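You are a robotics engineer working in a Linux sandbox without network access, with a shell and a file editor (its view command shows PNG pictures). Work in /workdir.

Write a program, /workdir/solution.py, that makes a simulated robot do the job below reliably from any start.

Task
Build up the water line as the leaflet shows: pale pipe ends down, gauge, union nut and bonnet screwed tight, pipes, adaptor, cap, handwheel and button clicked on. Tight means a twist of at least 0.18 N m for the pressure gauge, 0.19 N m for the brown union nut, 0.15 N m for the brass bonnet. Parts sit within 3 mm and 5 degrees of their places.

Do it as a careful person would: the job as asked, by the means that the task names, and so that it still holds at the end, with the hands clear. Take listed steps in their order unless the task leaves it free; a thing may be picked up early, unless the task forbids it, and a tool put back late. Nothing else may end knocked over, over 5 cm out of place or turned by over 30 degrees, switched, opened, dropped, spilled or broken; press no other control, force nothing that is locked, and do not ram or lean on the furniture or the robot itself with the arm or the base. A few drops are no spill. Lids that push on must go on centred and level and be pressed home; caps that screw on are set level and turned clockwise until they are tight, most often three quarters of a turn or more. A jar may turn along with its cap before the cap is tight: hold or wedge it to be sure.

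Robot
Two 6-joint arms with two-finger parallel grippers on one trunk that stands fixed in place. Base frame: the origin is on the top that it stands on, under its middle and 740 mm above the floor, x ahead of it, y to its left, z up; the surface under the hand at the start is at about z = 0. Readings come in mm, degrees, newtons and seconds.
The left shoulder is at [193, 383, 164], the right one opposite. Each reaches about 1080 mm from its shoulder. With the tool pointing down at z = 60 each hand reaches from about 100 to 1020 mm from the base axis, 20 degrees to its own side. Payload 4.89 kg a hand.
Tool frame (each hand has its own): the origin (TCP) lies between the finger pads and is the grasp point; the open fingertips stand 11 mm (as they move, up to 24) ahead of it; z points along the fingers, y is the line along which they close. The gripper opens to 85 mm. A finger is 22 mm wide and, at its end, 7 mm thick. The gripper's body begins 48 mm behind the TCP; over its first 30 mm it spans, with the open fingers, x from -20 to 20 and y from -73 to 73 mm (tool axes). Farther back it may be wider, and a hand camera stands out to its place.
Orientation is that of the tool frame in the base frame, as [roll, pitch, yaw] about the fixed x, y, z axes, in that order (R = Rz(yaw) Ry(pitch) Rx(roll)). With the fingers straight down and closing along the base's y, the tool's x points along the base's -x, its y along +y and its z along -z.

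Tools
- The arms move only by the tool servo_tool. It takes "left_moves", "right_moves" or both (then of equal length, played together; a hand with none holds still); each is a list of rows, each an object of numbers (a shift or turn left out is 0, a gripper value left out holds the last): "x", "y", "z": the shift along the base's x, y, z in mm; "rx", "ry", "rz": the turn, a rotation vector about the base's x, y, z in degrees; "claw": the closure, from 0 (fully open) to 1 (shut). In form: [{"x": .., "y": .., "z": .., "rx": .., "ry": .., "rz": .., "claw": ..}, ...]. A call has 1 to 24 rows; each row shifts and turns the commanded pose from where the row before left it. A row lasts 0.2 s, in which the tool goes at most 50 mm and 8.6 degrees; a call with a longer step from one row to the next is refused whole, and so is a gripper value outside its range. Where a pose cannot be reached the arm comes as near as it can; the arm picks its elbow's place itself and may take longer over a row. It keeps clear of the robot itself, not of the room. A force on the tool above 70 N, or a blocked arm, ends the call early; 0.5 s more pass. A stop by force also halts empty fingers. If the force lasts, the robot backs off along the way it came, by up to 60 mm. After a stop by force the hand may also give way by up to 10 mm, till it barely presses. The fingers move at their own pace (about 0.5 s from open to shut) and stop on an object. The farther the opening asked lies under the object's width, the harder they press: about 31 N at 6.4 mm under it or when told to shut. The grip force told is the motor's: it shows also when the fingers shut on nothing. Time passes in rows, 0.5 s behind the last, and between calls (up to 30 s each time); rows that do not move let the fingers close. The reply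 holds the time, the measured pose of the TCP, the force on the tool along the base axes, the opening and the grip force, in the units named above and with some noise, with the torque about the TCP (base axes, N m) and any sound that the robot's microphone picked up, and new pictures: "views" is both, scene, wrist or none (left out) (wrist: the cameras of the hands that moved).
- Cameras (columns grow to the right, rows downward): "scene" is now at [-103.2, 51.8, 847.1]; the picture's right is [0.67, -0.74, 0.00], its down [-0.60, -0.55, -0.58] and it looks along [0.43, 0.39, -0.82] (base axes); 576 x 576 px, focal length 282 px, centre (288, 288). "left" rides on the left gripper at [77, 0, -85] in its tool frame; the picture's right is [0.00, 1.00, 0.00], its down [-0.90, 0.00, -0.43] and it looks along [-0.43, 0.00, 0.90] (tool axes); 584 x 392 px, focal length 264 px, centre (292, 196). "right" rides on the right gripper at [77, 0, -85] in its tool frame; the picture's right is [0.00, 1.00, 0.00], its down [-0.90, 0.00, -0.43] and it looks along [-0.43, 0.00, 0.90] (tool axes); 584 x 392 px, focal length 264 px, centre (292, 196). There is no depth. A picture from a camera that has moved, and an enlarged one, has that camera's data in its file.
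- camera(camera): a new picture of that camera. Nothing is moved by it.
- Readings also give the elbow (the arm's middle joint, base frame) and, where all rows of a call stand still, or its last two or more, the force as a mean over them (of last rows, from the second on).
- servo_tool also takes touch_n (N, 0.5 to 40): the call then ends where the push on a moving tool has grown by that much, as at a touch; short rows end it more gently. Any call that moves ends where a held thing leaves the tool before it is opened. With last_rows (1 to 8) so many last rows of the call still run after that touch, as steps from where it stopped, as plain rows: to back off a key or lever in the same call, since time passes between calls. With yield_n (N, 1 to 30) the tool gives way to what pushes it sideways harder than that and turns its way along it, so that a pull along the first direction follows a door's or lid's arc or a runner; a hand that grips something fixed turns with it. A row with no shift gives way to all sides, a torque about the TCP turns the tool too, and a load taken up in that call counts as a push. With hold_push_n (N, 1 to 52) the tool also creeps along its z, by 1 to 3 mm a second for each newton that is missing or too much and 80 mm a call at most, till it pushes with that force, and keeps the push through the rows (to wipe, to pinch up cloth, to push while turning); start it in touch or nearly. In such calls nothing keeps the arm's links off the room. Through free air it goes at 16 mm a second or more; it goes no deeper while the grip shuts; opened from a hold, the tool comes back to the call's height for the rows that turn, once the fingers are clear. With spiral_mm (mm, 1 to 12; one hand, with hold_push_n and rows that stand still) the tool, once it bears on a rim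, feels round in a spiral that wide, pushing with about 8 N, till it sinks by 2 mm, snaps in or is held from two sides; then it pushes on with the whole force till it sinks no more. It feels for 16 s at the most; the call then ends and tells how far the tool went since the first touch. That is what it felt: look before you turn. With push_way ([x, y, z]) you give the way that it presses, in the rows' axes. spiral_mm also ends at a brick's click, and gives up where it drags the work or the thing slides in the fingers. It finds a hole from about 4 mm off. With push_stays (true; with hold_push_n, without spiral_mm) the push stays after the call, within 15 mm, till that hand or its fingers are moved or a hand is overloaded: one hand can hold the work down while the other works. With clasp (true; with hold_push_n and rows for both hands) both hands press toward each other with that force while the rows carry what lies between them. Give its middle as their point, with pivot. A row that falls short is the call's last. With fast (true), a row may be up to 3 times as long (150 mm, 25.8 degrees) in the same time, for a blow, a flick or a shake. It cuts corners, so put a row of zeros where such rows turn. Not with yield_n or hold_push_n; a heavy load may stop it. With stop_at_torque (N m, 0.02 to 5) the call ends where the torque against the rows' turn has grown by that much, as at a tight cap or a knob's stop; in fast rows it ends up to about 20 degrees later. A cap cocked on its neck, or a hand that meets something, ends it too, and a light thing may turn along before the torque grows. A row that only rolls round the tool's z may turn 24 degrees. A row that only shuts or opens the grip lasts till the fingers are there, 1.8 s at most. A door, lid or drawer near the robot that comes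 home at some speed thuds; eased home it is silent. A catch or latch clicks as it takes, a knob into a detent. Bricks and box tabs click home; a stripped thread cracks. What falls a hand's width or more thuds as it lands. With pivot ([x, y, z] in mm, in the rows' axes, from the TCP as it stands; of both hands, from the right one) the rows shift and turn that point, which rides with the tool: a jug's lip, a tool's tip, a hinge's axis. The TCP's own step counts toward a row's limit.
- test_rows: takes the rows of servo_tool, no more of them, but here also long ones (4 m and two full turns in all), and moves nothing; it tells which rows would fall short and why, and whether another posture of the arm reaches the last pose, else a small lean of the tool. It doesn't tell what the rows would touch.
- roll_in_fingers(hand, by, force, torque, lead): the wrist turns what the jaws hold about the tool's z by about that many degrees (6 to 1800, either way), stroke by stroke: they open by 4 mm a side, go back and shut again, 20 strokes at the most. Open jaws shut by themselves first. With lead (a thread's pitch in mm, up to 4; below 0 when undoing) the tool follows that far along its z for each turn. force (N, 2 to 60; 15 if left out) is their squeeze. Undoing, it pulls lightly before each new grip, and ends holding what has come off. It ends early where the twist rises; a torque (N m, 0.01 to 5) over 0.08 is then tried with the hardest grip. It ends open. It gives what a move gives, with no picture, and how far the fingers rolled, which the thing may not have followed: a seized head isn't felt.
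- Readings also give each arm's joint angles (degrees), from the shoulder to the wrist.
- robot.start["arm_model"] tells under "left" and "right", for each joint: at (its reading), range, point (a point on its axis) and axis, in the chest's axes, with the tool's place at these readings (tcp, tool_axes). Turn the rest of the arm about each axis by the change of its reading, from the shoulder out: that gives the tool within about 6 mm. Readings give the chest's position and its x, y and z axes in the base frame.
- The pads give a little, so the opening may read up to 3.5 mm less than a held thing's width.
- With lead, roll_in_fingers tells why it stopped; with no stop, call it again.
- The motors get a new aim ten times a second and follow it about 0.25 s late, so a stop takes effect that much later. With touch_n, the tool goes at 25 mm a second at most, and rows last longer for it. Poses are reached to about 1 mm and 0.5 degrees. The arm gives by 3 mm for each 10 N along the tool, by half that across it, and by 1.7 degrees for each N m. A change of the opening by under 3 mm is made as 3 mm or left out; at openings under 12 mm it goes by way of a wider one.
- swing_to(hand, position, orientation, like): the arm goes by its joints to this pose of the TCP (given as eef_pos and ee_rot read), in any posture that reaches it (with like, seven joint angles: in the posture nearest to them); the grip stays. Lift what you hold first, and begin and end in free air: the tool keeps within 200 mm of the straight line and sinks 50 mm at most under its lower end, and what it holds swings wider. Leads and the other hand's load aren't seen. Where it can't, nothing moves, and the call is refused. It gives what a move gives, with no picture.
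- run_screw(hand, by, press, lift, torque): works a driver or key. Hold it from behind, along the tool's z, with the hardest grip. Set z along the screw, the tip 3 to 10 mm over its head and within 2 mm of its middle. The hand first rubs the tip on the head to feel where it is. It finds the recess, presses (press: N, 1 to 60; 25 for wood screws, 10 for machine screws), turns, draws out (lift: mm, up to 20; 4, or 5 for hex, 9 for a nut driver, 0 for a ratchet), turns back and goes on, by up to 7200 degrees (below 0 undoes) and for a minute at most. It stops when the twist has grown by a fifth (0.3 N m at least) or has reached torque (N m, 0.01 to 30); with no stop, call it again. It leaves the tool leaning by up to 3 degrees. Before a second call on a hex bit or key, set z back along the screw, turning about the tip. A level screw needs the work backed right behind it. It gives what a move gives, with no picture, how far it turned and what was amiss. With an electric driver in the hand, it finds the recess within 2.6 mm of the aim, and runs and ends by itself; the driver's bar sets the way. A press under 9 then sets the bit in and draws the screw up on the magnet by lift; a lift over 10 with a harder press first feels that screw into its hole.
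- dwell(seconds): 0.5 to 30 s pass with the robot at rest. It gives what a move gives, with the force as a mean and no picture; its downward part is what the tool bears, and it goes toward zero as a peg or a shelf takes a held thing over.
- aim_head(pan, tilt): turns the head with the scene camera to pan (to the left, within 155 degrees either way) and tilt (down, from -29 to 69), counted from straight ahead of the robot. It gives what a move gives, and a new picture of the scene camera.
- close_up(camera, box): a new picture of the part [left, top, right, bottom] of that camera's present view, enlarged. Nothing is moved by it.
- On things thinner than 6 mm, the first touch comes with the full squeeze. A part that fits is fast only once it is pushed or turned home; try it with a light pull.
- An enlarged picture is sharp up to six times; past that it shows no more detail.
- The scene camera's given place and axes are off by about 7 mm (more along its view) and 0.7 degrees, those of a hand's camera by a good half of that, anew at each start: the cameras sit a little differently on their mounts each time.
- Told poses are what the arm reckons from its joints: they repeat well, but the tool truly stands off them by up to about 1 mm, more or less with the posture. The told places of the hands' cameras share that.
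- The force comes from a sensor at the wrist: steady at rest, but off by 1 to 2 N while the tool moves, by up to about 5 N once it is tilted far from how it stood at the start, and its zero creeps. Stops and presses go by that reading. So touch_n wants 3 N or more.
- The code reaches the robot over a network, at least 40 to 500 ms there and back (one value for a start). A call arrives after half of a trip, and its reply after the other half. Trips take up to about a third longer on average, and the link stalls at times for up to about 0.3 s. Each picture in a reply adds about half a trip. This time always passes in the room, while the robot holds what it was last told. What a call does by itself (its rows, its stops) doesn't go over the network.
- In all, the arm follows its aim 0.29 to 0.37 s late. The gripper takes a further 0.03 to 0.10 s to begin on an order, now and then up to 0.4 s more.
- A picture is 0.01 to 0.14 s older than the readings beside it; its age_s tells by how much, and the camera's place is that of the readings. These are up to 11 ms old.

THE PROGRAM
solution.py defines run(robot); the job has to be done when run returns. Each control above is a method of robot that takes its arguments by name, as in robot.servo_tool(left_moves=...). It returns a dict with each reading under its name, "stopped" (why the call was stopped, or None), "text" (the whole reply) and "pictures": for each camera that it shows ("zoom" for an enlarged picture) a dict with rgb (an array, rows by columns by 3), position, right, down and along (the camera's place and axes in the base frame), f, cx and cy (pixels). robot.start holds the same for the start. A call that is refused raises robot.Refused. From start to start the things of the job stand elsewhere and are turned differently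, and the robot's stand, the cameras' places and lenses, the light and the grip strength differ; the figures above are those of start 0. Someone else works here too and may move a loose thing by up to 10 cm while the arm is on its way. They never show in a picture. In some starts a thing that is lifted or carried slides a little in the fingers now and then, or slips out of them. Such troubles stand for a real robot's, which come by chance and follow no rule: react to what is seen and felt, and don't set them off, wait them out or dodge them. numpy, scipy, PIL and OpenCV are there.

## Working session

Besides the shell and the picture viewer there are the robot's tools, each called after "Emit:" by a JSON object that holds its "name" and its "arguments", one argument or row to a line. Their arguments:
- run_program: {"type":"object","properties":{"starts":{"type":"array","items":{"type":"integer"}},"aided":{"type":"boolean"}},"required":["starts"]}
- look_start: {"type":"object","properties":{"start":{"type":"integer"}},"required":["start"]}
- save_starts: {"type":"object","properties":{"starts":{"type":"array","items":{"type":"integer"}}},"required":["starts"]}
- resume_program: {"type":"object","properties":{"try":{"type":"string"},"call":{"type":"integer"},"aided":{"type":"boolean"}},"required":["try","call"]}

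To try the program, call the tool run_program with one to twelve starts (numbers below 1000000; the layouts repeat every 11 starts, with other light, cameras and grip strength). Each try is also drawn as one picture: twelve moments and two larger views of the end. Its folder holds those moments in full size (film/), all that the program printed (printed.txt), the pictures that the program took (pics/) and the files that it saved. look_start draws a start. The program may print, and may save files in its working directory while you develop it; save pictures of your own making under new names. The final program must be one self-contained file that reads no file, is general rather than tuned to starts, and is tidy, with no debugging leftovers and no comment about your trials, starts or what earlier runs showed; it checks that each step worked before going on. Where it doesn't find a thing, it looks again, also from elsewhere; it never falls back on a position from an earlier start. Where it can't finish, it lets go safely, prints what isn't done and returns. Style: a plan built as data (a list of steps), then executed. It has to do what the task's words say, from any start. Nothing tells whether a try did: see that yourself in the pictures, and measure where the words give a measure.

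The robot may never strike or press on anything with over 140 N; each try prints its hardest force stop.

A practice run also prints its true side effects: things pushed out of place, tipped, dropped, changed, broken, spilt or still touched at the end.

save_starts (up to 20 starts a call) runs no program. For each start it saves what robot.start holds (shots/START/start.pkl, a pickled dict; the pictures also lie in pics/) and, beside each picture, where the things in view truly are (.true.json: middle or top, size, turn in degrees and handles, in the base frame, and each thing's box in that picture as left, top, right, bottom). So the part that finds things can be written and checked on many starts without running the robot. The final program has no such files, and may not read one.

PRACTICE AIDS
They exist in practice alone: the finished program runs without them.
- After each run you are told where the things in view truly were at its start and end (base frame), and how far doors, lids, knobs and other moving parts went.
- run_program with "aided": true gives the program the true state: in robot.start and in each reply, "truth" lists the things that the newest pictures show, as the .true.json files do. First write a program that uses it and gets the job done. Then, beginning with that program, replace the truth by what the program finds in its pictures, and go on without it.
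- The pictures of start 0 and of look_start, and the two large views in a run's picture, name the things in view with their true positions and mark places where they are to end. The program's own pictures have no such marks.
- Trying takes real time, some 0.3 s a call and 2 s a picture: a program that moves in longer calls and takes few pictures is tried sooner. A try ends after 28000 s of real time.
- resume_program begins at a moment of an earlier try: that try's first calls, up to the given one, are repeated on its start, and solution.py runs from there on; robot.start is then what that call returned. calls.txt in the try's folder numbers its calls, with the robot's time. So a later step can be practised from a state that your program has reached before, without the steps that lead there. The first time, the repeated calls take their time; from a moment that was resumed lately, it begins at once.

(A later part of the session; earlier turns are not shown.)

```bash
cd /workdir; cat src/75_scout.py
```

```text
# ---------------------------------------------------------------- looking and measuring

class Scout:
    """Finds things and measures them with the camera of the working hand, and moves the hands through free air."""

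    NARROW = 14      # the opening at which the fingers hide least
    HIGH = 450       # the camera's height over the bench in a survey

    def __init__(self, robot):
        self.hand, self.other = Hand(robot, "left"), Hand(robot, "right")
        self.bench = Bench([self.hand.arm.shoulder, self.other.arm.shoulder])
        self.found = []       # (rating, part, pose) of the loose parts, as last charted
        self.doubts = []      # (part, pose) that a close look did not bear out

    def change_hands(self):
        self.hand, self.other = self.other, self.hand
        self.bench.idle = self.other.arm.body([self.other.joints], self.other.opening)[0]

    @contextmanager
    def other_hand(self):
        """Makes the idle hand the working one for a while."""
        self.change_hands()
        try:
            yield self.hand
        finally:
            self.change_hands()

    def planner(self, without=()):
        return Planner(self.hand.arm, self.bench, without)

    def go(self, frame, load=None, opening=None):
        """Brings the hand to a pose by a clear way; the fingers go to an opening at the end where that is safer."""
        hand = self.hand
        if opening is not None and opening < hand.opening:
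            hand.grip(opening)
        goal = hand.arm.joints([frame])[0]
        way = self.planner().way(hand.joints, goal, hand.opening, load) if np.isfinite(goal[0]) else None
        if way is None:
            raise Shortfall("there is no clear way for the arm")
        hand.travel(way, 45 if load is None else 30)
        if opening is not None and opening > hand.opening + 1:
            hand.grip(opening)

    def back_off(self):
        """Draws the empty hand back along its fingers till it is clear of everything."""
        hand = self.hand
        tools = hand.pose @ np.array([along(-back) for back in range(0, 100, 15)])
        joints = hand.arm.joints(tools)
        clear = self.planner().clear(joints, hand.opening, 6, under=30) | ~np.isfinite(np.roll(joints[:, 0], -1))
        if not clear[0]:
            hand.grip(hand.opening + 6)
            with suppress(Shortfall):
                hand.follow([tools[clear.argmax() or -1]], 12, rest=1)

    def park(self):
        """Takes the hand high up and out to its own side."""
        base = self.hand.arm.shoulder
        tools = sites([[base[0] + 240, base[1] + out * np.sign(base[1]), Bench.TALLEST + 90, 0] for out in (340, 150)])
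        tools = tools @ FINGERS_DOWN
        self.go(tools[np.isfinite(self.planner().rate(tools[:, None], self.hand.opening)).argmax()])

    def visit(self, target, slope, distance, headings):
        """Turns the camera on a target, at a slope from straight down, along the first heading that is free."""
        hand, planner = self.hand, self.planner()
        stations = lattice(distance + np.array([0, 60, 130]), headings)
        eyes = np.array([apply(pose(target) @ spin(heading) @ pitch(-slope), far * UP) for far, heading in stations])
        tools = np.array([hand.facing(eye, target, heading) for eye, heading in zip(eyes, stations[:, 1])])
        costs = planner.rate(tools[:, None], hand.opening)
        costs[~planner.in_sight(eyes, hand.arm.joints(tools), target, 35) | (costs > 70)] = np.inf
        costs += 4 * np.arange(len(tools))
        for index in np.argsort(costs)[:min(3, np.isfinite(costs).sum())]:
            with suppress(Shortfall):
                self.go(tools[index])
                return True
        return False

    def panorama(self):
        """A painted view of the bench; the first of each camera tells it the bench's hue."""
        hand, view = self.hand, self.hand.panorama()
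        if hand.tone is None:
            hand.tone = view.find_tone(lattice(np.arange(160, 490, 8), np.arange(-720, 720, 8), [0]))
        view.paint(hand.tone)
        return view

    def begin(self):
        """Takes both hands up and aside, finds the manifold, calibrates the camera on it and charts the bench."""
        bench = self.bench
        for hand in (self.hand, self.other):
            with suppress(Shortfall):
                hand.settle(along(max(0, Bench.TALLEST + 70 - hand.pose[2, 3])) @ hand.pose)
            hand.grip(self.NARROW)
            hand.mount = np.eye(4)
        for _ in range(2):
            self.change_hands()
            self.park()
        view, guess = self.spot_manifold()
        guess = locate(Rims, [view], guess, [10, 10, 5, 0, 0, 3], [16, 16, 6, 0, 0, 5], tolerance=1.3)[0]
        bench.manifold = along(-guess[2, 3]) @ guess
        views = [view] + self.survey(10, bench.manifold[:3, 3])
        self.calibrate(views, 14)
        bench.others = Chart(bench, views).others(bench.built())
        self.calibrate(views + self.view_ports(), 4)
        self.chart(views)

    def spot_manifold(self):
        """Looks down before each arm in turn till the manifold shows on its side; that arm stays the working one."""
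        for ahead in (280, 280, 400, 400):
            below = self.hand.arm.shoulder * [1, 1, 0] + [ahead, 0, 0]
            self.go(self.hand.facing(below + (self.HIGH + 30) * UP, below, 0))
            view = self.panorama()
            rating, guess = find_manifold(view)
            if rating > 0.25 and guess[1, 3] * below[1] > 0:
                return view, guess
            self.park()
            self.change_hands()
        raise Trouble("the manifold is not to be seen")

    def survey(self, count, middle, focus=None):
        """Views from high up that show each place round a middle, and most of all a focus, from several sides."""
        hand = self.hand
        hand.grip(self.NARROW)
        marks = lattice(np.arange(40, 641, 60), middle[1] + np.arange(-480, 481, 60), [10])
        weights = np.ones(len(marks)) if focus is None else 1 + 8 * np.exp(-(norm(marks - focus) / 90) ** 2)
        eyes = lattice(np.arange(140, 641, 100), middle[1] + np.arange(-500, 501, 100), [self.HIGH])
        tools = np.array([hand.facing(eye, (eye + lean_in * (middle - eye)) * [1, 1, 0], heading)
                          for eye in eyes for lean_in in (0, 0.4) for heading in range(0, 360, 45)])
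        tools = tools[self.planner().rate(tools[:, None], hand.opening) < 15]
        tools = tools[gaps(hand.arm.body(hand.arm.joints(tools), hand.opening), self.bench.idle) > 40]
        joints, lenses = hand.arm.joints(tools), [hand.lens(tool) for tool in tools]
        sights = np.array([lens.eye - marks for lens in lenses])
        lines = marks + np.linspace(0.1, 0.9, 7)[:, None, None] * sights[:, None]
        hidden = hand.arm.covers(joints, lines.reshape(len(tools), -1, 3)).reshape(lines.shape[:3]).any(1)
        worth = np.array([lens.sees(marks) for lens in lenses]) * ~hidden * (self.HIGH / norm(sights)) ** 3
        chosen = []
        for _ in range(count):
            chosen.append((worth @ weights).argmax())
            alike = np.minimum(1, norm(unit(sights) - unit(sights[chosen[-1]])) / 0.6)
            worth = worth * (1 - np.minimum(1, 1.5 * worth[chosen[-1]] ** 0.25) * (1 - 0.7 * alike))
        views = []
        while chosen:
            nearest = min(chosen, key=lambda index: np.abs(joints[index] - hand.joints) @ Planner.EFFORT)
            chosen.remove(nearest)
            with suppress(Shortfall):
                self.go(tools[nearest])
                views.append(self.panorama())
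        if len(views) < 3:
            raise Trouble("the bench can't be looked over")
        return views

    def view_ports(self):
        """Close views of the ports' rims from several sides."""
        middle, views = apply(self.bench.manifold, Port.middle), []
        for heading, slope, distance in ((0, 10, 260), (90, 40, 200), (150, 10, 230), (-90, 40, 200),
                                         (-150, 20, 200), (0, 5, 170)):
            if self.visit(middle, slope, distance, heading + np.array([0, 15, -15, 30, -30])):
                views += [self.hand.look(apply(self.bench.port(port), port.middle), 34) for port in PORTS]
        return views

    def calibrate(self, views, error):
        """Works out how the camera sits and where the manifold stands, from views in which it may be so far off."""
        hand, bench = self.hand, self.bench
        mount, manifold, values = hand.mount, bench.manifold, np.zeros(10)

        def adopt(values):
            hand.mount = mount @ pose(values[:3], values[3:6])
            bench.manifold = manifold @ pose(values[6:9], values[9] * UP)
            bench.level = bench.manifold[2, 3]
            for view in views:
                view.frame = view.told @ hand.mount

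        def residuals(values):
            adopt(values)
            misfits = [view.misfit(apply(bench.manifold, points), *match) for view, points, match in seen]
            return np.concatenate(misfits + [values[:3] / 5, 2 * values[3:6], [bench.level]])

        for reach, distance in ((error, 1.5), (4, 1.5), (0, 1), (0, 0.6), (0, 0.6)):
            seen = []
            for view in views:
                edges, found = visible_edges(Rims, bench.manifold, view), bench.manifold
                if len(edges[0]) > 50:
                    if reach:
                        found = locate(Rims, [view], found, [20, 20, 0, 0, 0, 0], [reach, reach, 0, 0, 0, 0],
                                       view.frame, tolerance=0.8)[0]
                    seen.append((view, edges[0], view.match(*placed(found, edges), distance)))
            fit = least_squares(residuals, values, loss="soft_l1", f_scale=distance / 3)
            values = fit.x
            adopt(values)
        if np.median(np.abs(fit.fun)) > 0.4:
            raise Trouble("the manifold's ports can't be made out")

    def chart(self, views, anew=True):
        """Reads where the loose parts rest and how tall all else is: anew, or to add to what is known."""
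        bench, chart = self.bench, Chart(self.bench, views)
        offers = [offer for part in PARTS if part not in bench.fitted for offer in chart.offers(part, self.doubts)]
        self.found = assign(offers if anew else offers + self.found)
        bench.places = {part: bench.places[part] for part in bench.fitted}
        bench.places |= {part: frame for _, part, frame in self.found}
        others = chart.others(bench.built() | bench.covered(6))
        bench.others = others if anew else np.minimum(others, bench.others)

    def seek(self, part, focus):
        """Charts the bench anew, best round a focus, and on to both sides; tells whether a part showed clearly."""
        middle = self.bench.manifold[:3, 3]
        inward = np.array([0, -450 * np.sign(middle[1]), 0])
        for count, centre, anew in ((11, middle, True), (8, middle + inward, False), (8, middle - inward, False)):
            self.chart(self.survey(count, centre, focus if anew else None), anew)
            if any(found is part and rating > 0.33 for rating, found, _ in self.found):
                return True
        return False

    def chart_approach(self):
        """Adds to the chart how tall things are between the manifold and the arm that stands aside from it."""
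        bench = self.bench
        views = self.survey(6, bench.manifold[:3, 3] * [1, 0.5, 1] + self.hand.arm.shoulder * [0, 0.5, 0])
        bench.others = np.minimum(bench.others, Chart(bench, views).others(bench.built()))

    def close_views(self, target, radius):
        """Ever better sets of views of a place: the one from here, then from one, two and three other sides."""
        yield [self.hand.look(target, radius)]
        views = []
        for heading in (0, 120, 240):
            if self.visit(target, 25, 190, heading + np.array([0, 20, -20, 40, -40])):
                views.append(self.hand.look(target, radius))
                yield views

    def make_out(self, part, views):
        """A part's pose in close views, near where the chart has it, and the share of its edges that were found."""
        bench, shape, charted = self.bench, part.shape, self.bench.places[part]
        middle, others = apply(charted, shape.middle), bench.solids(part)
        if middle[2] > bench.level + 52:
            return locate(shape, views, charted, [1, 1, 2, 2, 2, 0], [3, 3, 0, 0, 0, 0], others=others)

        def rate(*arguments):
            return np.mean([view.likeness(*arguments) for view in views], 0)

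        def judge(frame, support):
            rating = rate(shape, frame[None], 1.5)[0]
            return support + rating + 0.06 * (abs(lean(frame) - lean(charted)) < 10), support * (rating > 0.15), frame

        views[-1].paint(self.hand.tone)
        spots = bench.ground([middle[:2]]) + steps([18, 18, 0], 3)
        likely = likely_rests(rate, shape, spots, 1)
        guesses = [guess for rating, guess in likely if rating >= 0.6 * likely[0][0]]
        fits = []
        for guess in guesses + [charted]:
            reach = [5, 5, 0, 0, 0, np.degrees(5 / shape.reach) * (0 < round(lean(guess)) < 180)]
            fits.append(judge(*locate(shape, views, guess, reach, reach, others=others)))
        if len(views) > 1 and max(support for _, support, _ in fits) < 0.58:      # it may lean on something
            for guess in guesses:
                frame, support = locate(shape, views, guess, [6, 6, 6, 20, 20, 0], [10, 10, 10, 36, 36, 0], guess,
                                        others, tolerance=1.4)
                fits.append(judge(frame, support - 0.12))
        _, support, frame = max(fits, key=lambda fit: fit[0])
        return frame, support

    def measure(self, part):
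        """Measures a part from close by, from more sides as long as there is doubt, and corrects the chart."""
        charted = self.bench.places[part]
        middle = apply(charted, part.shape.middle)
        for views in self.close_views(middle, part.shape.reach + 21):
            frame, support = self.make_out(part, views)
            if support > 0.7 - 0.04 * len(views) and unit(views[0].eye - middle)[2] > 0.62:
                break
        if support < 0.5:
            self.doubts.append((part, charted))
            raise Trouble(f"the {part.name} is not where it was")
        lying = spin(np.degrees(np.arctan2(frame[1, 2], frame[0, 2]))) @ pitch(lean(frame))
        self.bench.places[part] = spun_like(frame, charted if abs(frame[2, 2]) > 0.9 else lying)

    def in_hand(self, part, held, width):
        """How a part truly sits in the fingers, in which it may have slid or swung, unless they hide it."""
        hand, shape, tool = self.hand, part.shape, self.hand.pose
        view = hand.look(apply(tool @ held, shape.middle), shape.reach + 12)
        if len(visible_edges(shape, tool @ held, view)[0]) < 35:
            return held
        squashed = tool @ np.diag([1, hand.opening / width if part.soft else 1, 1, 1])
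        centred, sideways = pose((0, -apply(held, shape.middle)[1], 0)) @ held, abs(tool[2, 0])
        frame, support = locate(shape, [view], squashed @ centred, [0.5 + 2.5 * sideways, 0.4, 3, 0.3, 0.7, 0.3],
                                [6 + 8 * sideways, 1, 14, 0, 25, 0], tool)
        if support < 0.45:
            raise Trouble(f"the {part.name} can't be made out in the fingers")
        frame = invert(squashed) @ frame
        return pose(frame[:3, 3], Rotation.from_matrix(frame[:3, :3]).as_rotvec(degrees=True))

    def receiver(self, guide, held):
        """Where the top of a port or of a fitted part truly stands, seen past a held (shape, pose)."""
        bench = self.bench
        model, frame = (guide, bench.port(guide)) if guide in PORTS else (guide.shape, bench.places[guide])
        view = self.hand.look(apply(frame, guide.shape.height * UP), 28)
        found, support = locate(model, [view], frame, [1, 1, 0, 0, 0, 0], [3, 3, 0, 0, 0, 0],
                                others=[held] + bench.solids(guide))
        return (found if support > 0.5 else frame)[:2, 3]

    def on_line(self, part, guess, *bounds):
        """A part's pose on the line, from two sides, and the share of its edges that were found.

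        It is sought within each of the bounds (aside, up and down, tilt) in turn, till it shows clearly.
        """
        middle, views, fits = apply(guess, part.shape.middle), [], []
        for slope, headings in ((30, (0, 30, -30, 60, -60, 150, -150)),
                                (60, (90, -90, 120, -120, 60, -60, 0, 30, -30, 150, -150))):
            if self.visit(middle, slope, 190, headings):
                views.append(self.hand.look(middle, part.shape.reach + 6 + bounds[-1][1]))
        if not views:
            raise Trouble(f"the {part.name} can't be looked at")
        for aside, upward, tilt in bounds:
            reach = np.array([aside, aside, upward, tilt, tilt, 0])
            fits.append(locate(part.shape, views, guess, reach / 2, reach, others=self.bench.solids(part),
                               tolerance=0.3 + 0.1 * aside))
            if fits[-1][1] > 0.7:
                return fits[-1]
        return fits[0]
```

```bash
cd /workdir; cat src/80_carry.py src/65_grip.py src/90_plan.py; cat dev/miss.py
```

```text
# ---------------------------------------------------------------- taking and carrying

class Porter:
    """Takes parts off the bench, carries them and stands them up."""

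    CRAMPED = 50      # the cost of a take that leaves hardly any room
    DRAG = 26         # how far a part is drawn at a time

    def __init__(self, scout):
        self.scout, self.bench = scout, scout.bench
        self.part = self.grip = self.held = None      # what is in the fingers, and its pose in the tool frame

    @property
    def hand(self):
        return self.scout.hand

    @property
    def frame(self):
        """The pose of the held part."""
        return self.hand.pose @ self.held

    def takes(self, part, grips, turns=None):
        """The clear ways to take a part where it rests, cheapest first: (cost, grip, turn about the part's axis)."""
        frame, planner = self.bench.places[part], self.scout.planner([part])
        turns = np.arange(0, 360, 15 if abs(frame[2, 2]) > 0.9 else 180) if turns is None else turns
        turned = frame @ np.array([spin(turn) for turn in turns])
        backs = np.array([along(-back) for back in (0, 15, 40, STANDOFF)])
        found = []
        for width in {grip.width for grip in grips}:
            options = [(grip, turn, tool) for grip in grips if grip.width == width
                       for turn, tool in zip(turns, turned @ grip.frame) if slant(tool) < STEEPEST]
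            if options:
                tools = np.array([tool for _, _, tool in options])[:, None]
                stops = np.concatenate([along(12) @ tools, tools @ backs], 1)
                costs = planner.rate(stops, width + PLAY, self.hand.joints)
                found += [(cost + grip.cost, grip, turn) for cost, (grip, turn, _) in zip(costs, options)]
        return sorted((take for take in found if np.isfinite(take[0])), key=lambda take: take[0])

    def any_takes(self, part):
        """The same for grips at any slant; where room is scarce, finer turns and the part's ends are tried too."""
        takes = self.takes(part, slanted_grips(part))
        if takes and takes[0][0] < self.CRAMPED:
            return takes
        return self.takes(part, slanted_grips(part) + end_grips(part), np.arange(0, 360, 5))

    def effort(self, part):
        """The cost of the easiest way to take a part."""
        takes = self.takes(part, [fitting_grip(part)]) if lean(self.bench.places[part]) < 20 else []
        takes = takes or self.any_takes(part)
        return takes[0][0] if takes else np.inf

    def take(self, part, grip, turn):
        """Looks at the part from close by and grips it; doesn't if that look shows that the grip won't do."""
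        hand, scout, places = self.hand, self.scout, self.bench.places
        planned = places[part] @ spin(turn) @ grip.frame
        scout.go(planned @ along(-STANDOFF), opening=grip.width + PLAY)
        scout.measure(part)
        tool = places[part] @ spin(turn) @ grip.frame
        if norm(difference(planned, tool)[3:]) > 15 or not self.takes(part, [grip], [turn]):
            return False
        scout.go(tool @ along(10 - STANDOFF), opening=grip.width + PLAY)
        if hand.follow([tool], 5, rest=1, touch_n=7):
            raise Trouble(f"the fingers met something at the {part.name}")
        hand.grip(grip.width - part.squeeze)
        if not hand.holds(grip.width):
            scout.doubts.append((part, places[part]))
            raise Trouble(f"the fingers missed the {part.name}")
        self.part, self.grip, self.held = part, grip, invert(hand.pose) @ places.pop(part) @ spin(turn)
        return True

    def lift(self):
        """Lifts what is held straight up, as far as is clear."""
        hand, rises = self.hand, np.arange(10, 61, 10)
        tools = np.array([along(rise) @ hand.aim for rise in rises])
        clear = self.scout.planner().clear(hand.arm.joints(tools), hand.opening, 2)
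        with suppress(Shortfall):
            if hand.follow([tools[0]], 4, touch_n=8):
                self.let_go()
                raise Trouble("what was gripped is fast")
            hand.settle(tools[max(0, np.cumprod(clear).sum() - 1)], 12)

    def carry(self, targets, rises):
        """Brings the part over the best of these poses of it; the hand must be clear at each rise over that pose."""
        def best():
            stops = np.array([along(rise) for rise in rises]) @ (targets @ invert(self.held))[:, None]
            costs = self.scout.planner().rate(stops, self.grip.width + PLAY, self.hand.joints)
            if not np.isfinite(costs).any():
                raise Trouble(f"there is no room for the hand with the {self.part.name}")
            return targets[costs.argmin()]

        self.lift()
        for _ in range(3):
            target, expected = best(), self.held
            self.scout.go(along(rises[-1]) @ target @ invert(self.held), apply(self.held, self.part.shape.skin(6)))
            self.held = self.scout.in_hand(self.part, self.held, self.grip.width)
            change = difference(expected, self.held)
            if norm(change[:3]) < 4 and norm(change[3:]) < 3:
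                return target
        raise Trouble(f"the {self.part.name} doesn't stay put in the fingers")

    def let_go(self):
        """Opens the fingers and draws them back."""
        self.bench.places[self.part] = self.frame
        self.hand.grip(self.grip.width + PLAY)
        self.part = None
        with suppress(Shortfall):
            self.hand.follow([self.hand.aim @ along(-50)], 12, rest=1)

    def set_down(self, target, righting):
        """Lowers the held part to a pose on the bench, till it touches, or to one just over it, and lets go."""
        hand, part = self.hand, self.part
        tool = target @ invert(self.held)
        hand.settle(along(25) @ tool, 15)
        if not hand.follow([along(0 if righting.drop else 4) @ tool], 4, rest=1, touch_n=4) and not righting.drop:
            hand.press(10, 3)
        if self.frame[2, 3] > target[2, 3] + 5:
            raise Trouble(f"the {part.name} met something over its spot")
        self.let_go()
        self.bench.places[part] = target @ invert(righting.release) @ part.shape.resting(righting.rest)

    def put_away(self):
        """Lays what is held on a free spot, however it sits in the fingers."""
        hand, part = self.hand, self.part
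        self.lift()
        load, start = apply(self.held, part.shape.skin(6)), hand.pose
        lowest = min(lowest_of_hand(start, self.grip.width + PLAY), apply(start, load)[:, 2].min())
        shifts = [[*spot, self.bench.level - lowest, heading]
                  for spot in self.free_spots(part, start[:2, 3]) for heading in range(0, 360, 30)]
        tools = sites(np.reshape(shifts, (-1, 4))) @ pose(-start[:3, 3] * [1, 1, 0]) @ start
        stops = np.stack([along(4) @ tools, tools @ along(-50), along(50) @ tools], 1)
        costs = self.scout.planner().rate(stops, self.grip.width + PLAY, hand.joints)
        if np.isfinite(costs).any():
            self.scout.go(stops[costs.argmin(), -1], load)
            start = stops[costs.argmin(), -1]
            lowest = self.bench.level + 50
        with suppress(Shortfall):
            hand.follow([along(self.bench.level - lowest - 10) @ start], 3, touch_n=3)
        self.let_go()

    def free_spots(self, part, near):
        """Some places for a part near another, with room to take it from above even when the line is finished."""
        planner, grip = Planner(self.hand.arm, self.bench, [part], finished=True), fitting_grip(part)
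        spots = self.bench.cells[::5, ::5].reshape(-1, 2)
        offset = spots - self.hand.arm.shoulder[:2]
        spots = spots[(norm(offset) > 260) & (norm(offset) < 600) & (offset[:, 0] > 60)]
        room = sum(planner.top(spots, radius) < self.bench.level + 3 for radius in (40, 50, 60, 72))
        cost = np.where(room > 0, norm(spots - near) - 50 * room, np.inf)
        chosen = []
        while len(chosen) < 12 and np.isfinite(cost.min()):
            spot = spots[cost.argmin()]
            tools = sites([[*spot, self.bench.level, heading] for heading in range(0, 360, 30)]) @ grip.frame
            easy = np.sum(planner.rate(tools[:, None], grip.width + PLAY) < 15) > 2
            chosen += [spot] * int(easy)
            cost[norm(spots - spot) < (50 + 10 * len(chosen) if easy else 25)] = np.inf
        return chosen

    def plan_standing(self, part, takes):
        """A righting, a take for it, and poses on free spots to which it brings the part; or else a plain move."""
        shape, now = part.shape, part.shape.settles[round(lean(self.bench.places[part]))]
        spots = self.free_spots(part, self.bench.places[part][:2, 3])
        rows = [[*spot, self.bench.level, heading] for spot in spots for heading in range(0, 360, 30)]
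        stands, planner = sites(np.reshape(rows, (-1, 4))), self.scout.planner([part])

        def rate(frame, grip):
            tools = stands @ frame @ grip.frame
            stops = np.stack([tools, tools @ along(-35), tools @ along(-STANDOFF), along(30) @ tools], 1)
            return planner.rate(stops, grip.width + PLAY) + np.arange(len(stands)) / 6

        for righting in rightings(part, now)[:10] + [Righting(0, shape.resting(now), 0, now)]:
            onward = rate(shape.resting(righting.rest), rightings(part, righting.rest)[0].grip) if righting.rest else 0
            worst = righting.grip.cost + 40 if righting.grip else np.inf
            sound = ((cost, grip, turn, side) for cost, grip, turn in takes if grip.cost < worst for side in (0, 180)
                     if above_bench(righting.release @ spin(side) @ grip.frame, grip, 0, righting.drop))
            plans = []
            for cost, grip, turn, side in islice(sound, 40):
                costs = rate(righting.release @ spin(side), grip) + onward
                if np.isfinite(costs).any():
                    turned = Grip(spin(side) @ grip.frame, grip.width, grip.cost)
                    plans.append((cost + costs.min(), turned, turn - side, stands[costs < costs.min() + 12]))
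            if plans:
                return righting, *min(plans, key=lambda plan: plan[0])[1:]
        raise Trouble(f"the {part.name} can't be gripped where it lies")

    def stand(self, part):
        """Stands a part up on a free spot, or brings it a step nearer to that."""
        takes = self.any_takes(part)
        if not takes:
            return self.drag(part)
        righting, grip, turn, stands = self.plan_standing(part, takes)
        if self.take(part, grip, turn):
            self.set_down(self.carry(stands @ righting.release, (1, 40)), righting)

    def plan_dragging(self, part):
        """Where the shut fingertips can press on a part's top, and a free shift from there toward open room."""
        planner, skin = self.scout.planner([part]), apply(self.bench.places[part], part.skin)
        shifts = self.DRAG * sites(lattice([0], [0], [0], np.arange(0, 360, 15)))[:, :3, 0]
        path = skin[::5] + np.linspace(0.2, 1, 5)[:, None, None, None] * shifts[:, None]
        blocked = np.mean(planner.top(path, 0) > np.maximum(path[..., 2] + 2, planner.top(skin[::5], 0)), (0, 2))
        crowding = np.mean([planner.top(skin.mean(0) + shifts, part.shape.radius + gap) for gap in range(4, 60, 8)], 0)
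        top = skin[skin[:, 2] > skin[:, 2].max() - 1]
        tools = np.array([spin(heading) @ FINGERS_DOWN @ pose(turn=turn)
                          for heading in range(0, 360, 15) for turn in steps([40, 40, 0], 20)])
        tips = apply_all(tools, pad_points(0))
        tools[:, :3, 3] = -np.mean(tips, 1, where=tips[..., 2:] < tips[..., 2:].min(1, keepdims=True) + 1)
        for shift in shifts[np.argsort(crowding + 5000 * blocked)][:8]:
            for lead in (0, 1):
                pressing = pose(top[norm(top - skin.mean(0) - lead * shift).argmin()]) @ tools
                stops = np.array([pose(shift), np.eye(4), pose(shift + 25 * UP), along(25)]) @ pressing[:, None]
                costs = planner.rate(stops, 0, self.hand.joints) + np.array([slant(tool) for tool in tools])
                if np.isfinite(costs.min()):
                    return pressing[costs.argmin()], shift
        raise Trouble(f"the {part.name} can't be reached where it lies")

    def drag(self, part):
        """Draws a part out of a place where it can't be gripped."""
        hand, scout, places = self.hand, self.scout, self.bench.places
        hand.grip(scout.NARROW)
        if not scout.visit(apply(places[part], part.shape.middle), 15, 210, range(0, 360, 30)):
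            scout.doubts.append((part, places[part]))
            raise Trouble(f"the {part.name} can't be looked at")
        scout.measure(part)
        tool, shift = self.plan_dragging(part)
        scout.go(along(25) @ tool, opening=0)
        hand.press(32, 3)
        hand.servo([np.r_[shift / 8, 0, 0, 0]] * 8, hold_push_n=3, push_way=[0, 0, -1])
        hand.settle(along(25) @ hand.pose, 8)
        places[part] = pose(0.8 * shift) @ places[part]

    def fetch(self, part):
        """Takes a part in its fitting grip; where it can't be, it is first stood up on a free spot."""
        for _ in range(8):
            takes = self.takes(part, [fitting_grip(part)]) if lean(self.bench.places[part]) < 20 else []
            if takes and self.take(part, *takes[0][1:]):
                return
            if not takes:
                self.stand(part)
        raise Trouble(f"the {part.name} can't be stood up")
# ---------------------------------------------------------------- grips

PLAY = 12           # how much wider than a part the jaws open
STANDOFF = 75       # from how far the hand looks at a part before it goes in to grip
STEEPEST = 66       # the greatest slant of the tool


@dataclass(frozen=True, eq=False)
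class Grip:
    frame: np.ndarray      # the tool's pose in the part's frame
    width: float
    cost: float = 0.0


def fitting_grip(part):
    """The grip from straight above, in which a part is fitted."""
    width = part.bands[0][2]
    return Grip(along(part.tips + fingertips(width)) @ FINGERS_DOWN, width)


@cache
def slanted_grips(part):
    """The sound ways to hold a part across its axis, at any slant to it; long contact near its middle is best."""
    grips, skin = [], part.shape.skin(3)
    spots = ((0, 2), (0, 5), (0, 9), (0, 14), (-7, 3.5), (7, 3.5))      # on the pad: aside, and back from its tip
    for rank, (low, high, width) in enumerate(part.bands):
        tip = fingertips(width)
        line = lattice([0], [0], np.arange(low, high + 0.1, 0.5))
        stations = np.r_[low - 6, np.linspace(low, high, min(7, int((high - low) / 3) + 2)), high + 3, high + 6]
        for angle, station, (aside, depth) in product(np.arange(-180, 180, 7.5), stations, spots):
            frame = along(station) @ FINGERS_DOWN @ pitch(angle) @ pose((aside, 0, depth - tip))
            contact, body = apply(invert(frame), line), apply(invert(frame), skin)
            inside = np.min([11.5 - np.abs(contact[:, 0]), tip - contact[:, 2], contact[:, 2] - tip + 32], 0)
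            held = line[inside > 2, 2]
            in_the_way = (np.abs(body[:, 1]) > width / 2 + 0.6) & (np.abs(body[:, 0]) < 12.5) & (body[:, 2] < tip + 1)
            if len(held) < 5 or in_the_way.any() or body[:, 2].min() < -42:
                continue
            overhang = abs(np.clip(part.shape.weight, held[0], held[-1]) - part.shape.weight)
            scant = 1.5 * max(0, 18 - np.ptp(held)) + 8 * max(0, min(5, high - low) - np.ptp(held))
            shallow = 30 / depth + 12 * max(0, 4.9 - inside.max())
            grips.append(Grip(frame, width, scant + overhang + shallow + abs(aside) + 8 * rank))
    return sorted(grips, key=lambda grip: grip.cost)


def end_grips(part):
    """The ways to hold a short part that lies by its two ends."""
    length = part.shape.height
    return [Grip(along(length / 2) @ pitch(90) @ spin(side) @ along(depth - fingertips(length)), length, 50 - depth)
            for side in (90, -90) for depth in (4, 8) if length < 60]


def above_bench(tool, grip, gap=3, aloft=0):
    """Whether the hand, in this pose and grip, keeps off a bare top at height zero; aloft it may slant more."""
    return slant(tool) < STEEPEST + 0.6 * aloft and lowest_of_hand(tool, grip.width) > gap


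@dataclass(frozen=True, eq=False)
class Righting:
    """A way to bring a part nearer to standing upright with one grip."""
    effort: float          # of this and of all that has to follow
    release: np.ndarray    # the pose over a bare top in which the part is let go
    drop: float            # how far over the top that is
    rest: int              # the lean to which it then falls
    grip: Grip = None      # one that will do, in the frame of Shape.resting


@cache
def rightings(part, rest):
    """The rightings for a part that rests at this lean, best first. It is let go aloft only where it has to be."""
    shape, resting, found = part.shape, part.shape.resting(rest), []
    grips = [Grip(spin(turn) @ grip.frame, grip.width, grip.cost) for grip in slanted_grips(part) for turn in (0, 180)]
    grips = [grip for grip in grips if above_bench(resting @ grip.frame, grip)]
    grips.sort(key=lambda grip: grip.cost + 0.3 * slant(resting @ grip.frame))
    for leaning in {*range(0, rest, 5), *shape.rests}:
        falls = shape.settles[max(0, leaning - 7):leaning + 8]
        if np.ptp(falls) or falls[0] >= rest or (falls[0] and not rightings(part, falls[0])):
            continue
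        effort = 1 + abs(leaning - falls[0]) / 50 + (rightings(part, falls[0])[0].effort if falls[0] else 0)
        for drop in (0, 6, 14, 24, 34, 44):
            release = along(drop) @ shape.resting(leaning)
            grip = next((grip for grip in grips if above_bench(release @ grip.frame, grip, aloft=drop)), None)
            if grip:
                found.append(Righting(effort + drop / 8 + grip.cost / 100, release, drop, falls[0], grip))
                if not drop:
                    break
    return sorted(found, key=lambda righting: righting.effort)


# ---------------------------------------------------------------- the plan

@dataclass(frozen=True)
class Step:
    part: Part
    joint: str            # "place", "click" or "screw"
    port: Port
    guides: tuple         # what it is lined up with, as it comes down
    meets: float          # the part's height over the bench where its joint begins to resist
    seat: float           # and where it is home
    lead: float = 0       # of a thread
    twist: float = 0      # that counts as tight, in N m
    steadied: Part = None


PLAN = [
    Step(JUMPER, "place", VALVE, (VALVE,), meets=54.0, seat=54.0),
    Step(GASKET, "place", UNION, (UNION,), meets=66.0, seat=63.3),
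    Step(LONG_PIPE, "click", TEE, (TEE,), meets=53.5, seat=52.3),
    Step(BONNET, "screw", VALVE, (JUMPER, VALVE), meets=66.3, seat=61.3, lead=1.8, twist=0.15),
    Step(TAIL, "place", UNION, (GASKET,), meets=72.0, seat=69.2),
    Step(ADAPTOR, "click", TEE, (LONG_PIPE,), meets=132.0, seat=119.0),
    Step(DOME, "place", VALVE, (BONNET,), meets=64.0, seat=64.0),
    Step(NUT, "screw", UNION, (TAIL,), meets=67.9, seat=60.5, lead=2.5, twist=0.19),
    Step(STRAINER, "place", TEE, (ADAPTOR,), meets=152.0, seat=150.0),
    Step(GAUGE, "screw", TEE, (STRAINER,), meets=159.2, seat=153.2, lead=2.1, twist=0.18, steadied=ADAPTOR),
    Step(HANDWHEEL, "click", VALVE, (BONNET,), meets=106.0, seat=104.2),
    Step(SHORT_PIPE, "click", UNION, (TAIL,), meets=87.5, seat=86.2),
    Step(BUTTON, "click", VALVE, (HANDWHEEL,), meets=123.0, seat=122.0),
    Step(CAP, "click", UNION, (SHORT_PIPE,), meets=121.5, seat=120.2),
]


def run(robot):
    scout = Scout(robot)
    fitter = Fitter(scout)
    try:
        again(3, lambda _: scout.begin())
        fitter.make_room(PLAN)
        for step in PLAN:
            fitter.persist(step, fitter.fit)
    except SETBACKS as trouble:
        print(f"Stopped: {trouble}.")
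    finally:
        fitter.withdraw(PLAN)
    left = [step.part.name for step in PLAN if step.part not in scout.bench.fitted]
    print(f"Not done: {', '.join(left)}." if left else "The water line is built.")
"the last close look before each mid-run survey and the first one after it"
import sys,glob,json,numpy as np,cv2
from mont import mont
ims=[];lab=[]
for run in sys.argv[1:]:
    F=sorted(glob.glob(f'/workdir/runs/{run}/pics/*_zoom.json'),key=lambda f:int(f.split('/')[-1].split('_')[0])); J=[json.load(open(f)) for f in F]
    high=[abs(j['f']/J[0]['f']-1)<.002 and j['position'][2]>400 for j in J]
    for i in range(1,len(F)):
        if high[i] and not high[i-1]:
            k=next((k for k in range(i,len(F)) if not high[k]),None)
            if k is None or k-i<36: continue
            for m in (i-1,k):
                j=J[m]; ray=np.array(j['along'])+np.array(j['right'])*(292-j['cx'])/j['f']+np.array(j['down'])*(196-j['cy'])/j['f']; p=np.array(j['position']); c=p+ray*(13-p[2])/ray[2]
                print(run,F[m].split('/')[-1],'looks at',c[:2].round()); ims.append(cv2.resize(cv2.imread(F[m][:-4]+'png')[:,60:-60,::-1],None,fx=.6,fy=.6)); lab.append(run[-4:]+(' before' if m<i else ' after'))
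mont(ims,4,'/tmp/a.png',labels=lab)
```

```bash
cd /workdir; cat src/85_fit.py
```

```text
# ---------------------------------------------------------------- fitting

class Fitter:
    """Carries out the steps of the plan."""

    ATTEMPTS = 8
    SPARE_TWIST = 1.55      # how many times the asked twist a thread is given

    def __init__(self, scout):
        self.scout, self.bench, self.porter = scout, scout.bench, Porter(scout)
        self.snaps = 0      # the hand's count of snaps when the present attempt began

    @property
    def hand(self):
        return self.scout.hand

    @property
    def height(self):
        """How high the held part is over the bench."""
        return self.porter.frame[2, 3] - self.bench.level

    @property
    def snapped(self):
        return self.hand.snaps > self.snaps

    def seat(self, step):
        return self.bench.port(step.port) @ along(step.seat)

    def walled_in(self, plan):
        """The steps whose parts will be much harder to take than now, once the line has grown."""
        bench, charted, efforts = self.bench, self.bench.places, {}
        bench.places = dict(charted)
        for step in plan:
            efforts[step] = self.porter.effort(step.part) if step.part in charted else 0
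            bench.places[step.part] = self.seat(step)
        bench.places = charted
        return [step for step, effort in efforts.items()
                if effort > Porter.CRAMPED and self.porter.effort(step.part) < effort - 20]

    def persist(self, step, action):
        """Does something with a step's part; after a trouble it frees the hand, looks again and starts over."""
        def attempt(number):
            if number:
                self.recover(step)
            if step.part not in self.bench.places:
                raise Trouble(f"the {step.part.name} is not to be seen")
            action(step)

        again(self.ATTEMPTS, attempt)

    def make_room(self, plan):
        """Moves the parts that would be walled in to free spots."""
        for _ in plan:
            steps = self.walled_in(plan)
            if not steps:
                return
            self.persist(steps[0], lambda step: self.porter.stand(step.part))

    def fit(self, step):
        """Brings a part to its joint, makes the joint and checks it."""
        self.snaps = self.hand.snaps
        if step.joint != "place" and self.entered(step, self.bench.places[step.part]):
            self.regrip(step)
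        else:
            self.bring(step)
        getattr(self, step.joint)(step)
        self.check(step)

    def entered(self, step, frame):
        """Whether a part in this pose has gone into its joint."""
        local = invert(self.bench.port(step.port)) @ frame
        return norm(local[:2, 3]) < 4 and lean(local) < 8 and step.seat - 6 < local[2, 3] < step.meets + 2

    def bring(self, step):
        """Fetches the part, lines it up by sight and lowers it into its joint, feeling for the way where it catches."""
        hand, porter, level = self.hand, self.porter, self.bench.level
        porter.fetch(step.part)
        guide = step.guides[0]
        top = guide.shape.height + (self.bench.places[guide][2, 3] - level if guide in PARTS else 0)
        port = self.bench.port(step.port)
        turns = np.arange(0, 360, 15)
        if step.joint == "screw":
            turns = max(self.stretches(step, self.seat(step) @ invert(porter.held)), key=len)
        target = porter.carry(port @ sites(lattice([0], [0], [0], turns)), (step.seat, top + 60))
        axes = [self.scout.receiver(guide, (step.part.shape, porter.frame)) for guide in step.guides]
        entry, end = (pose((*(axis - port[:2, 3]), 0)) @ target @ invert(porter.held) for axis in (axes[0], axes[-1]))
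        if hand.follow([along(top + 6) @ entry], 5, rest=1, touch_n=5):
            raise Trouble(f"the {step.part.name} met something over its place")
        hand.aim = hand.pose
        way = [(top + 3, entry), (min(top, step.meets + 12), entry), (min(top, step.meets + 5), end),
               (step.meets - 5, end)]
        hand.follow([along(height) @ tool for height, tool in way], 1.0, rest=1, touch_n=4)
        for leeway in (2, 3, 4, 4):
            if self.height < step.meets + leeway:
                return
            hand.servo([np.zeros(6)] * 2, hold_push_n=6, spiral_mm=3)
            hand.follow([along(0.5) @ hand.aim], rest=1)
            if self.height > step.meets:
                hand.press(self.height - step.meets + 4, 5)
        raise Trouble(f"the {step.part.name} doesn't find its way in")

    def place(self, step):
        """Sets the part on its seat with a light push."""
        if self.height > step.seat + 1:
            self.hand.press(self.height - step.seat + 3, 9)
        self.porter.let_go()

    def click(self, step):
        """Pushes the part till it snaps, by the grip or else by the fingertips; with no snap, a light pull tries it."""
        hand = self.hand
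        if not self.snapped:
            hand.press(self.height - step.seat + 9, 22)
        self.porter.let_go()
        if not self.snapped:
            self.tamp(step)
        if not self.snapped:
            self.regrip(step)
            fast = hand.follow([along(4) @ hand.aim], 0.4, rest=1, touch_n=4)
            self.porter.let_go()
            if not fast:
                raise Trouble(f"the {step.part.name} hasn't clicked on")
        print(f"The {step.part.name} has clicked on.")

    def tamp(self, step):
        """Presses on the part's top with the fingertips."""
        hand, places, shape = self.hand, self.bench.places, step.part.shape
        opening = max(0, 2 * shape.corners[shape.corners[:, 1] > shape.height - 0.7, 0].max() - 10)
        foot = pose((*places[step.part][:2, 3], self.bench.level + step.meets))
        tool = spun_like(foot @ along(shape.height + fingertips(opening) + 8) @ FINGERS_DOWN, hand.pose)
        hand.grip(opening)
        hand.settle(tool, 12)
        hand.press(step.meets - step.seat + 24, 34)
        hand.settle(along(40) @ tool, 12)
        places[step.part] = self.seat(step)

    def screw(self, step):
        """Turns the part till it is tight; what it screws onto is held for the last of it, if that might turn along."""
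        thread = 360 * (step.meets - step.seat) / step.lead
        if step.steadied is None:
            return self.wind(step, 1.6 * thread, self.SPARE_TWIST * step.twist)
        self.wind(step, 1.1 * thread)
        with self.steadying(step):
            self.regrip(step)
            self.wind(step, 0.7 * thread, self.SPARE_TWIST * step.twist)

    def stretches(self, step, tool):
        """The stretches of turn about the port's axis, from this pose, over which the open hand stays clear."""
        angles, centre = np.arange(-360, 361, 15), self.bench.port(step.port)[:3, 3]
        joints = self.hand.arm.joints([about(centre, angle) @ tool for angle in angles])
        clear = self.scout.planner([step.part]).clear(joints, step.part.bands[0][2] + PLAY, 4)
        breaks = (np.diff(angles[clear]) > 15) | (np.abs(np.diff(joints[clear, 5])) > 40)
        return np.split(angles[clear], 1 + np.flatnonzero(breaks))

    def regrip(self, step):
        """Grips a part that is in its joint, where the hand has most room to turn it."""
        part, grip = step.part, fitting_grip(step.part)
        self.bench.places[part] = pose(self.bench.places[part][:3, 3])
        turns = max(self.stretches(step, self.bench.places[part] @ grip.frame), key=len)
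        takes = self.porter.takes(part, [grip], turns) if len(turns) else []
        if not takes or not self.porter.take(part, *takes[0][1:]):
            raise Trouble(f"there is no room to turn the {part.name}")

    def wind(self, step, limit, twist=None):
        """Turns the held part clockwise, stroke by stroke, up to a twist (or till it is snug), and lets go."""
        hand, porter = self.hand, self.porter
        centre, start, travel = porter.frame[:3, 3], hand.pose, max(0, self.height - step.seat)
        room = next((turns for turns in self.stretches(step, along(-travel) @ start) if 0 in turns), [0])
        low = max(room[0], min(0, room[-1] - 120), -120)
        high = min(room[-1], low + 120)
        if high - low < 30:
            raise Trouble(f"there is no room to turn the {step.part.name}")
        at, turned, snug_at, idle = 0.0, 0.0, -np.inf, hand.twist(centre)
        while turned < limit:
            if at < low + 4:
                hand.grip(porter.grip.width + PLAY)
                height = start[2, 3] - min(travel, step.lead * turned / 360)
                hand.follow([pose((*centre[:2], height)) @ spin(high) @ pose(-start[:3, 3]) @ start], rest=1)
                at, idle, hand.aim = high, hand.twist(centre), hand.pose
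                hand.grip(0)
            gentle, before = turned < snug_at + 24, hand.pose
            angles = [-2] if gentle else np.linspace(0, low - at, int((at - low) / 8.2) + 2)[1:]
            stroke = [along(step.lead * angle / 360) @ about(centre, angle) @ hand.aim for angle in angles]
            stopped = hand.follow(stroke, rest=2) if gentle else hand.follow(stroke, rest=1, stop_at_torque=0.1)
            change, load = difference(before, hand.pose), hand.twist(centre) - idle
            at, turned = at + change[5], turned - min(change[5], -1)
            if gentle and load > (twist or 0.07):
                break
            if stopped or load > 0.05:
                snug_at = turned
            elif change[5] < -40:
                centre[:2] = before[:2, 3] + np.linalg.solve(np.eye(2) - spin(change[5])[:2, :2], change[:2])
        porter.let_go()
        if twist and load <= twist:
            raise Trouble(f"the {step.part.name} doesn't get tight")
        if twist:
            print(f"The {step.part.name} is tight, at {load:.2f} N m.")

    def holding_pose(self, step):
        """Where the hand can hold the steadied part from the side and leave the other one room to turn."""
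        hand, bench, turner, (low, high, width) = self.hand, self.bench, self.scout.other.arm, step.steadied.bands[0]
        column = [part for part, frame in bench.places.items() if norm(frame[:2, 3] - self.seat(step)[:2, 3]) < 6]
        middle = pose(apply(bench.places[step.steadied], (0.6 * low + 0.4 * high) * UP))
        tools = np.array([middle @ spin(heading) @ FINGERS_DOWN @ pitch(side * angle) @ along(11 - fingertips(width))
                          for heading, side, angle in lattice(np.arange(0, 360, 4), [-1, 1], np.arange(54, 91, 3))])
        stops = tools[:, None] @ np.array([along(-back) for back in (0, 30, 60)])
        costs = self.scout.planner(column).rate(stops, width + PLAY, hand.joints)
        grip = fitting_grip(step.part)
        turning = turner.joints([self.seat(step) @ spin(turn) @ grip.frame for turn in range(0, 360, 15)])
        turning = turner.body(turning[np.isfinite(turning[:, 0])], grip.width + PLAY)
        for index in np.flatnonzero(np.isfinite(costs)):
            free = np.sum(gaps(turning, hand.arm.body(hand.arm.joints(tools[[index]]), width)[0]) > 6)
            costs[index] -= 6 * min(free, 16) if free > 4 else -np.inf
        if not np.isfinite(costs.min()):
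            raise Trouble(f"there is no room to hold the {step.steadied.name}")
        return tools[costs.argmin()]

    @contextmanager
    def steadying(self, step):
        """Has the other hand hold the steadied part meanwhile."""
        scout, width = self.scout, step.steadied.bands[0][2]
        self.hand.settle(along(50) @ self.hand.pose)
        try:
            with scout.other_hand() as holder:
                scout.chart_approach()
                tool = self.holding_pose(step)
                scout.go(tool @ along(-60), opening=width + PLAY)
                if holder.follow([tool], 4, rest=1, touch_n=7):
                    raise Trouble(f"the fingers met something at the {step.steadied.name}")
                for opening in (width + 4, 0):
                    holder.grip(opening)
                    holder.follow([holder.pose], rest=1)
                if not holder.holds(width):
                    raise Trouble(f"the fingers missed the {step.steadied.name}")
            yield
        finally:
            with suppress(Trouble):
                self.free_hand(step)
            with scout.other_hand() as holder:
                holder.grip(width + PLAY)
                scout.back_off()
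                scout.park()

    def check(self, step):
        """Looks whether the part sits in its place."""
        seat = self.seat(step)
        frame, support = self.scout.on_line(step.part, seat, (2, 6, 5))
        miss = norm(frame[:3, 3] - seat[:3, 3])
        if support < 0.45 or miss > 2.8 or lean(frame) > 4.5:
            raise Trouble(f"the {step.part.name} doesn't sit in its place")
        print(f"The {step.part.name} sits within {miss:.1f} mm and {lean(frame):.1f} degrees.")
        self.bench.places[step.part] = seat
        self.bench.fitted.append(step.part)

    def free_hand(self, step):
        """Lets go of what is held, in its joint or else on a free spot, and draws the hand back from where it is."""
        hand, porter = self.hand, self.porter
        hand.servo([np.zeros(6)])
        if porter.part is not None and self.entered(step, porter.frame) and step.joint != "place":
            porter.let_go()
        elif porter.part is not None and hand.holds(porter.grip.width):
            porter.put_away()
        else:
            porter.part = None
            self.scout.back_off()

    def find_on_line(self, step):
        """Looks for the part in and over its place and tells whether it is there."""
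        scout, part, seat = self.scout, step.part, self.seat(step)
        known = self.bench.places
        self.bench.places = known | {part: along(10) @ seat}
        frame, support = scout.on_line(part, along(11) @ seat, (2, 14, 8), (8, 14, 30))
        there = support > 0.6 + 0.1 * doubted(part, seat, scout.doubts) and frame[2, 3] > seat[2, 3] - 3
        self.bench.places = known | {part: frame} if there else known
        return there

    def recover(self, step):
        """Frees the hand and finds the part again, on the line or on the bench."""
        scout, places, part = self.scout, self.bench.places, step.part
        last = self.porter.frame if self.porter.part is not None else places.get(part)
        self.free_hand(step)
        last = places.get(part, last)
        near = last is not None and norm(last[:2, 3] - self.seat(step)[:2, 3]) < 25
        if near and self.find_on_line(step):
            return
        if not scout.seek(part, None if last is None else last[:3, 3] * [1, 1, 0]) and not near:
            self.find_on_line(step)

    def withdraw(self, plan):
        """Lets go of whatever is still held and takes the hand clear."""
        step = next((step for step in plan if step.part is self.porter.part), None)
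        for action in (lambda _: self.free_hand(step), lambda _: self.scout.park()):
            try:
                again(2, action)
            except SETBACKS as trouble:
                print(f"The hand may not be clear: {trouble}.")
```

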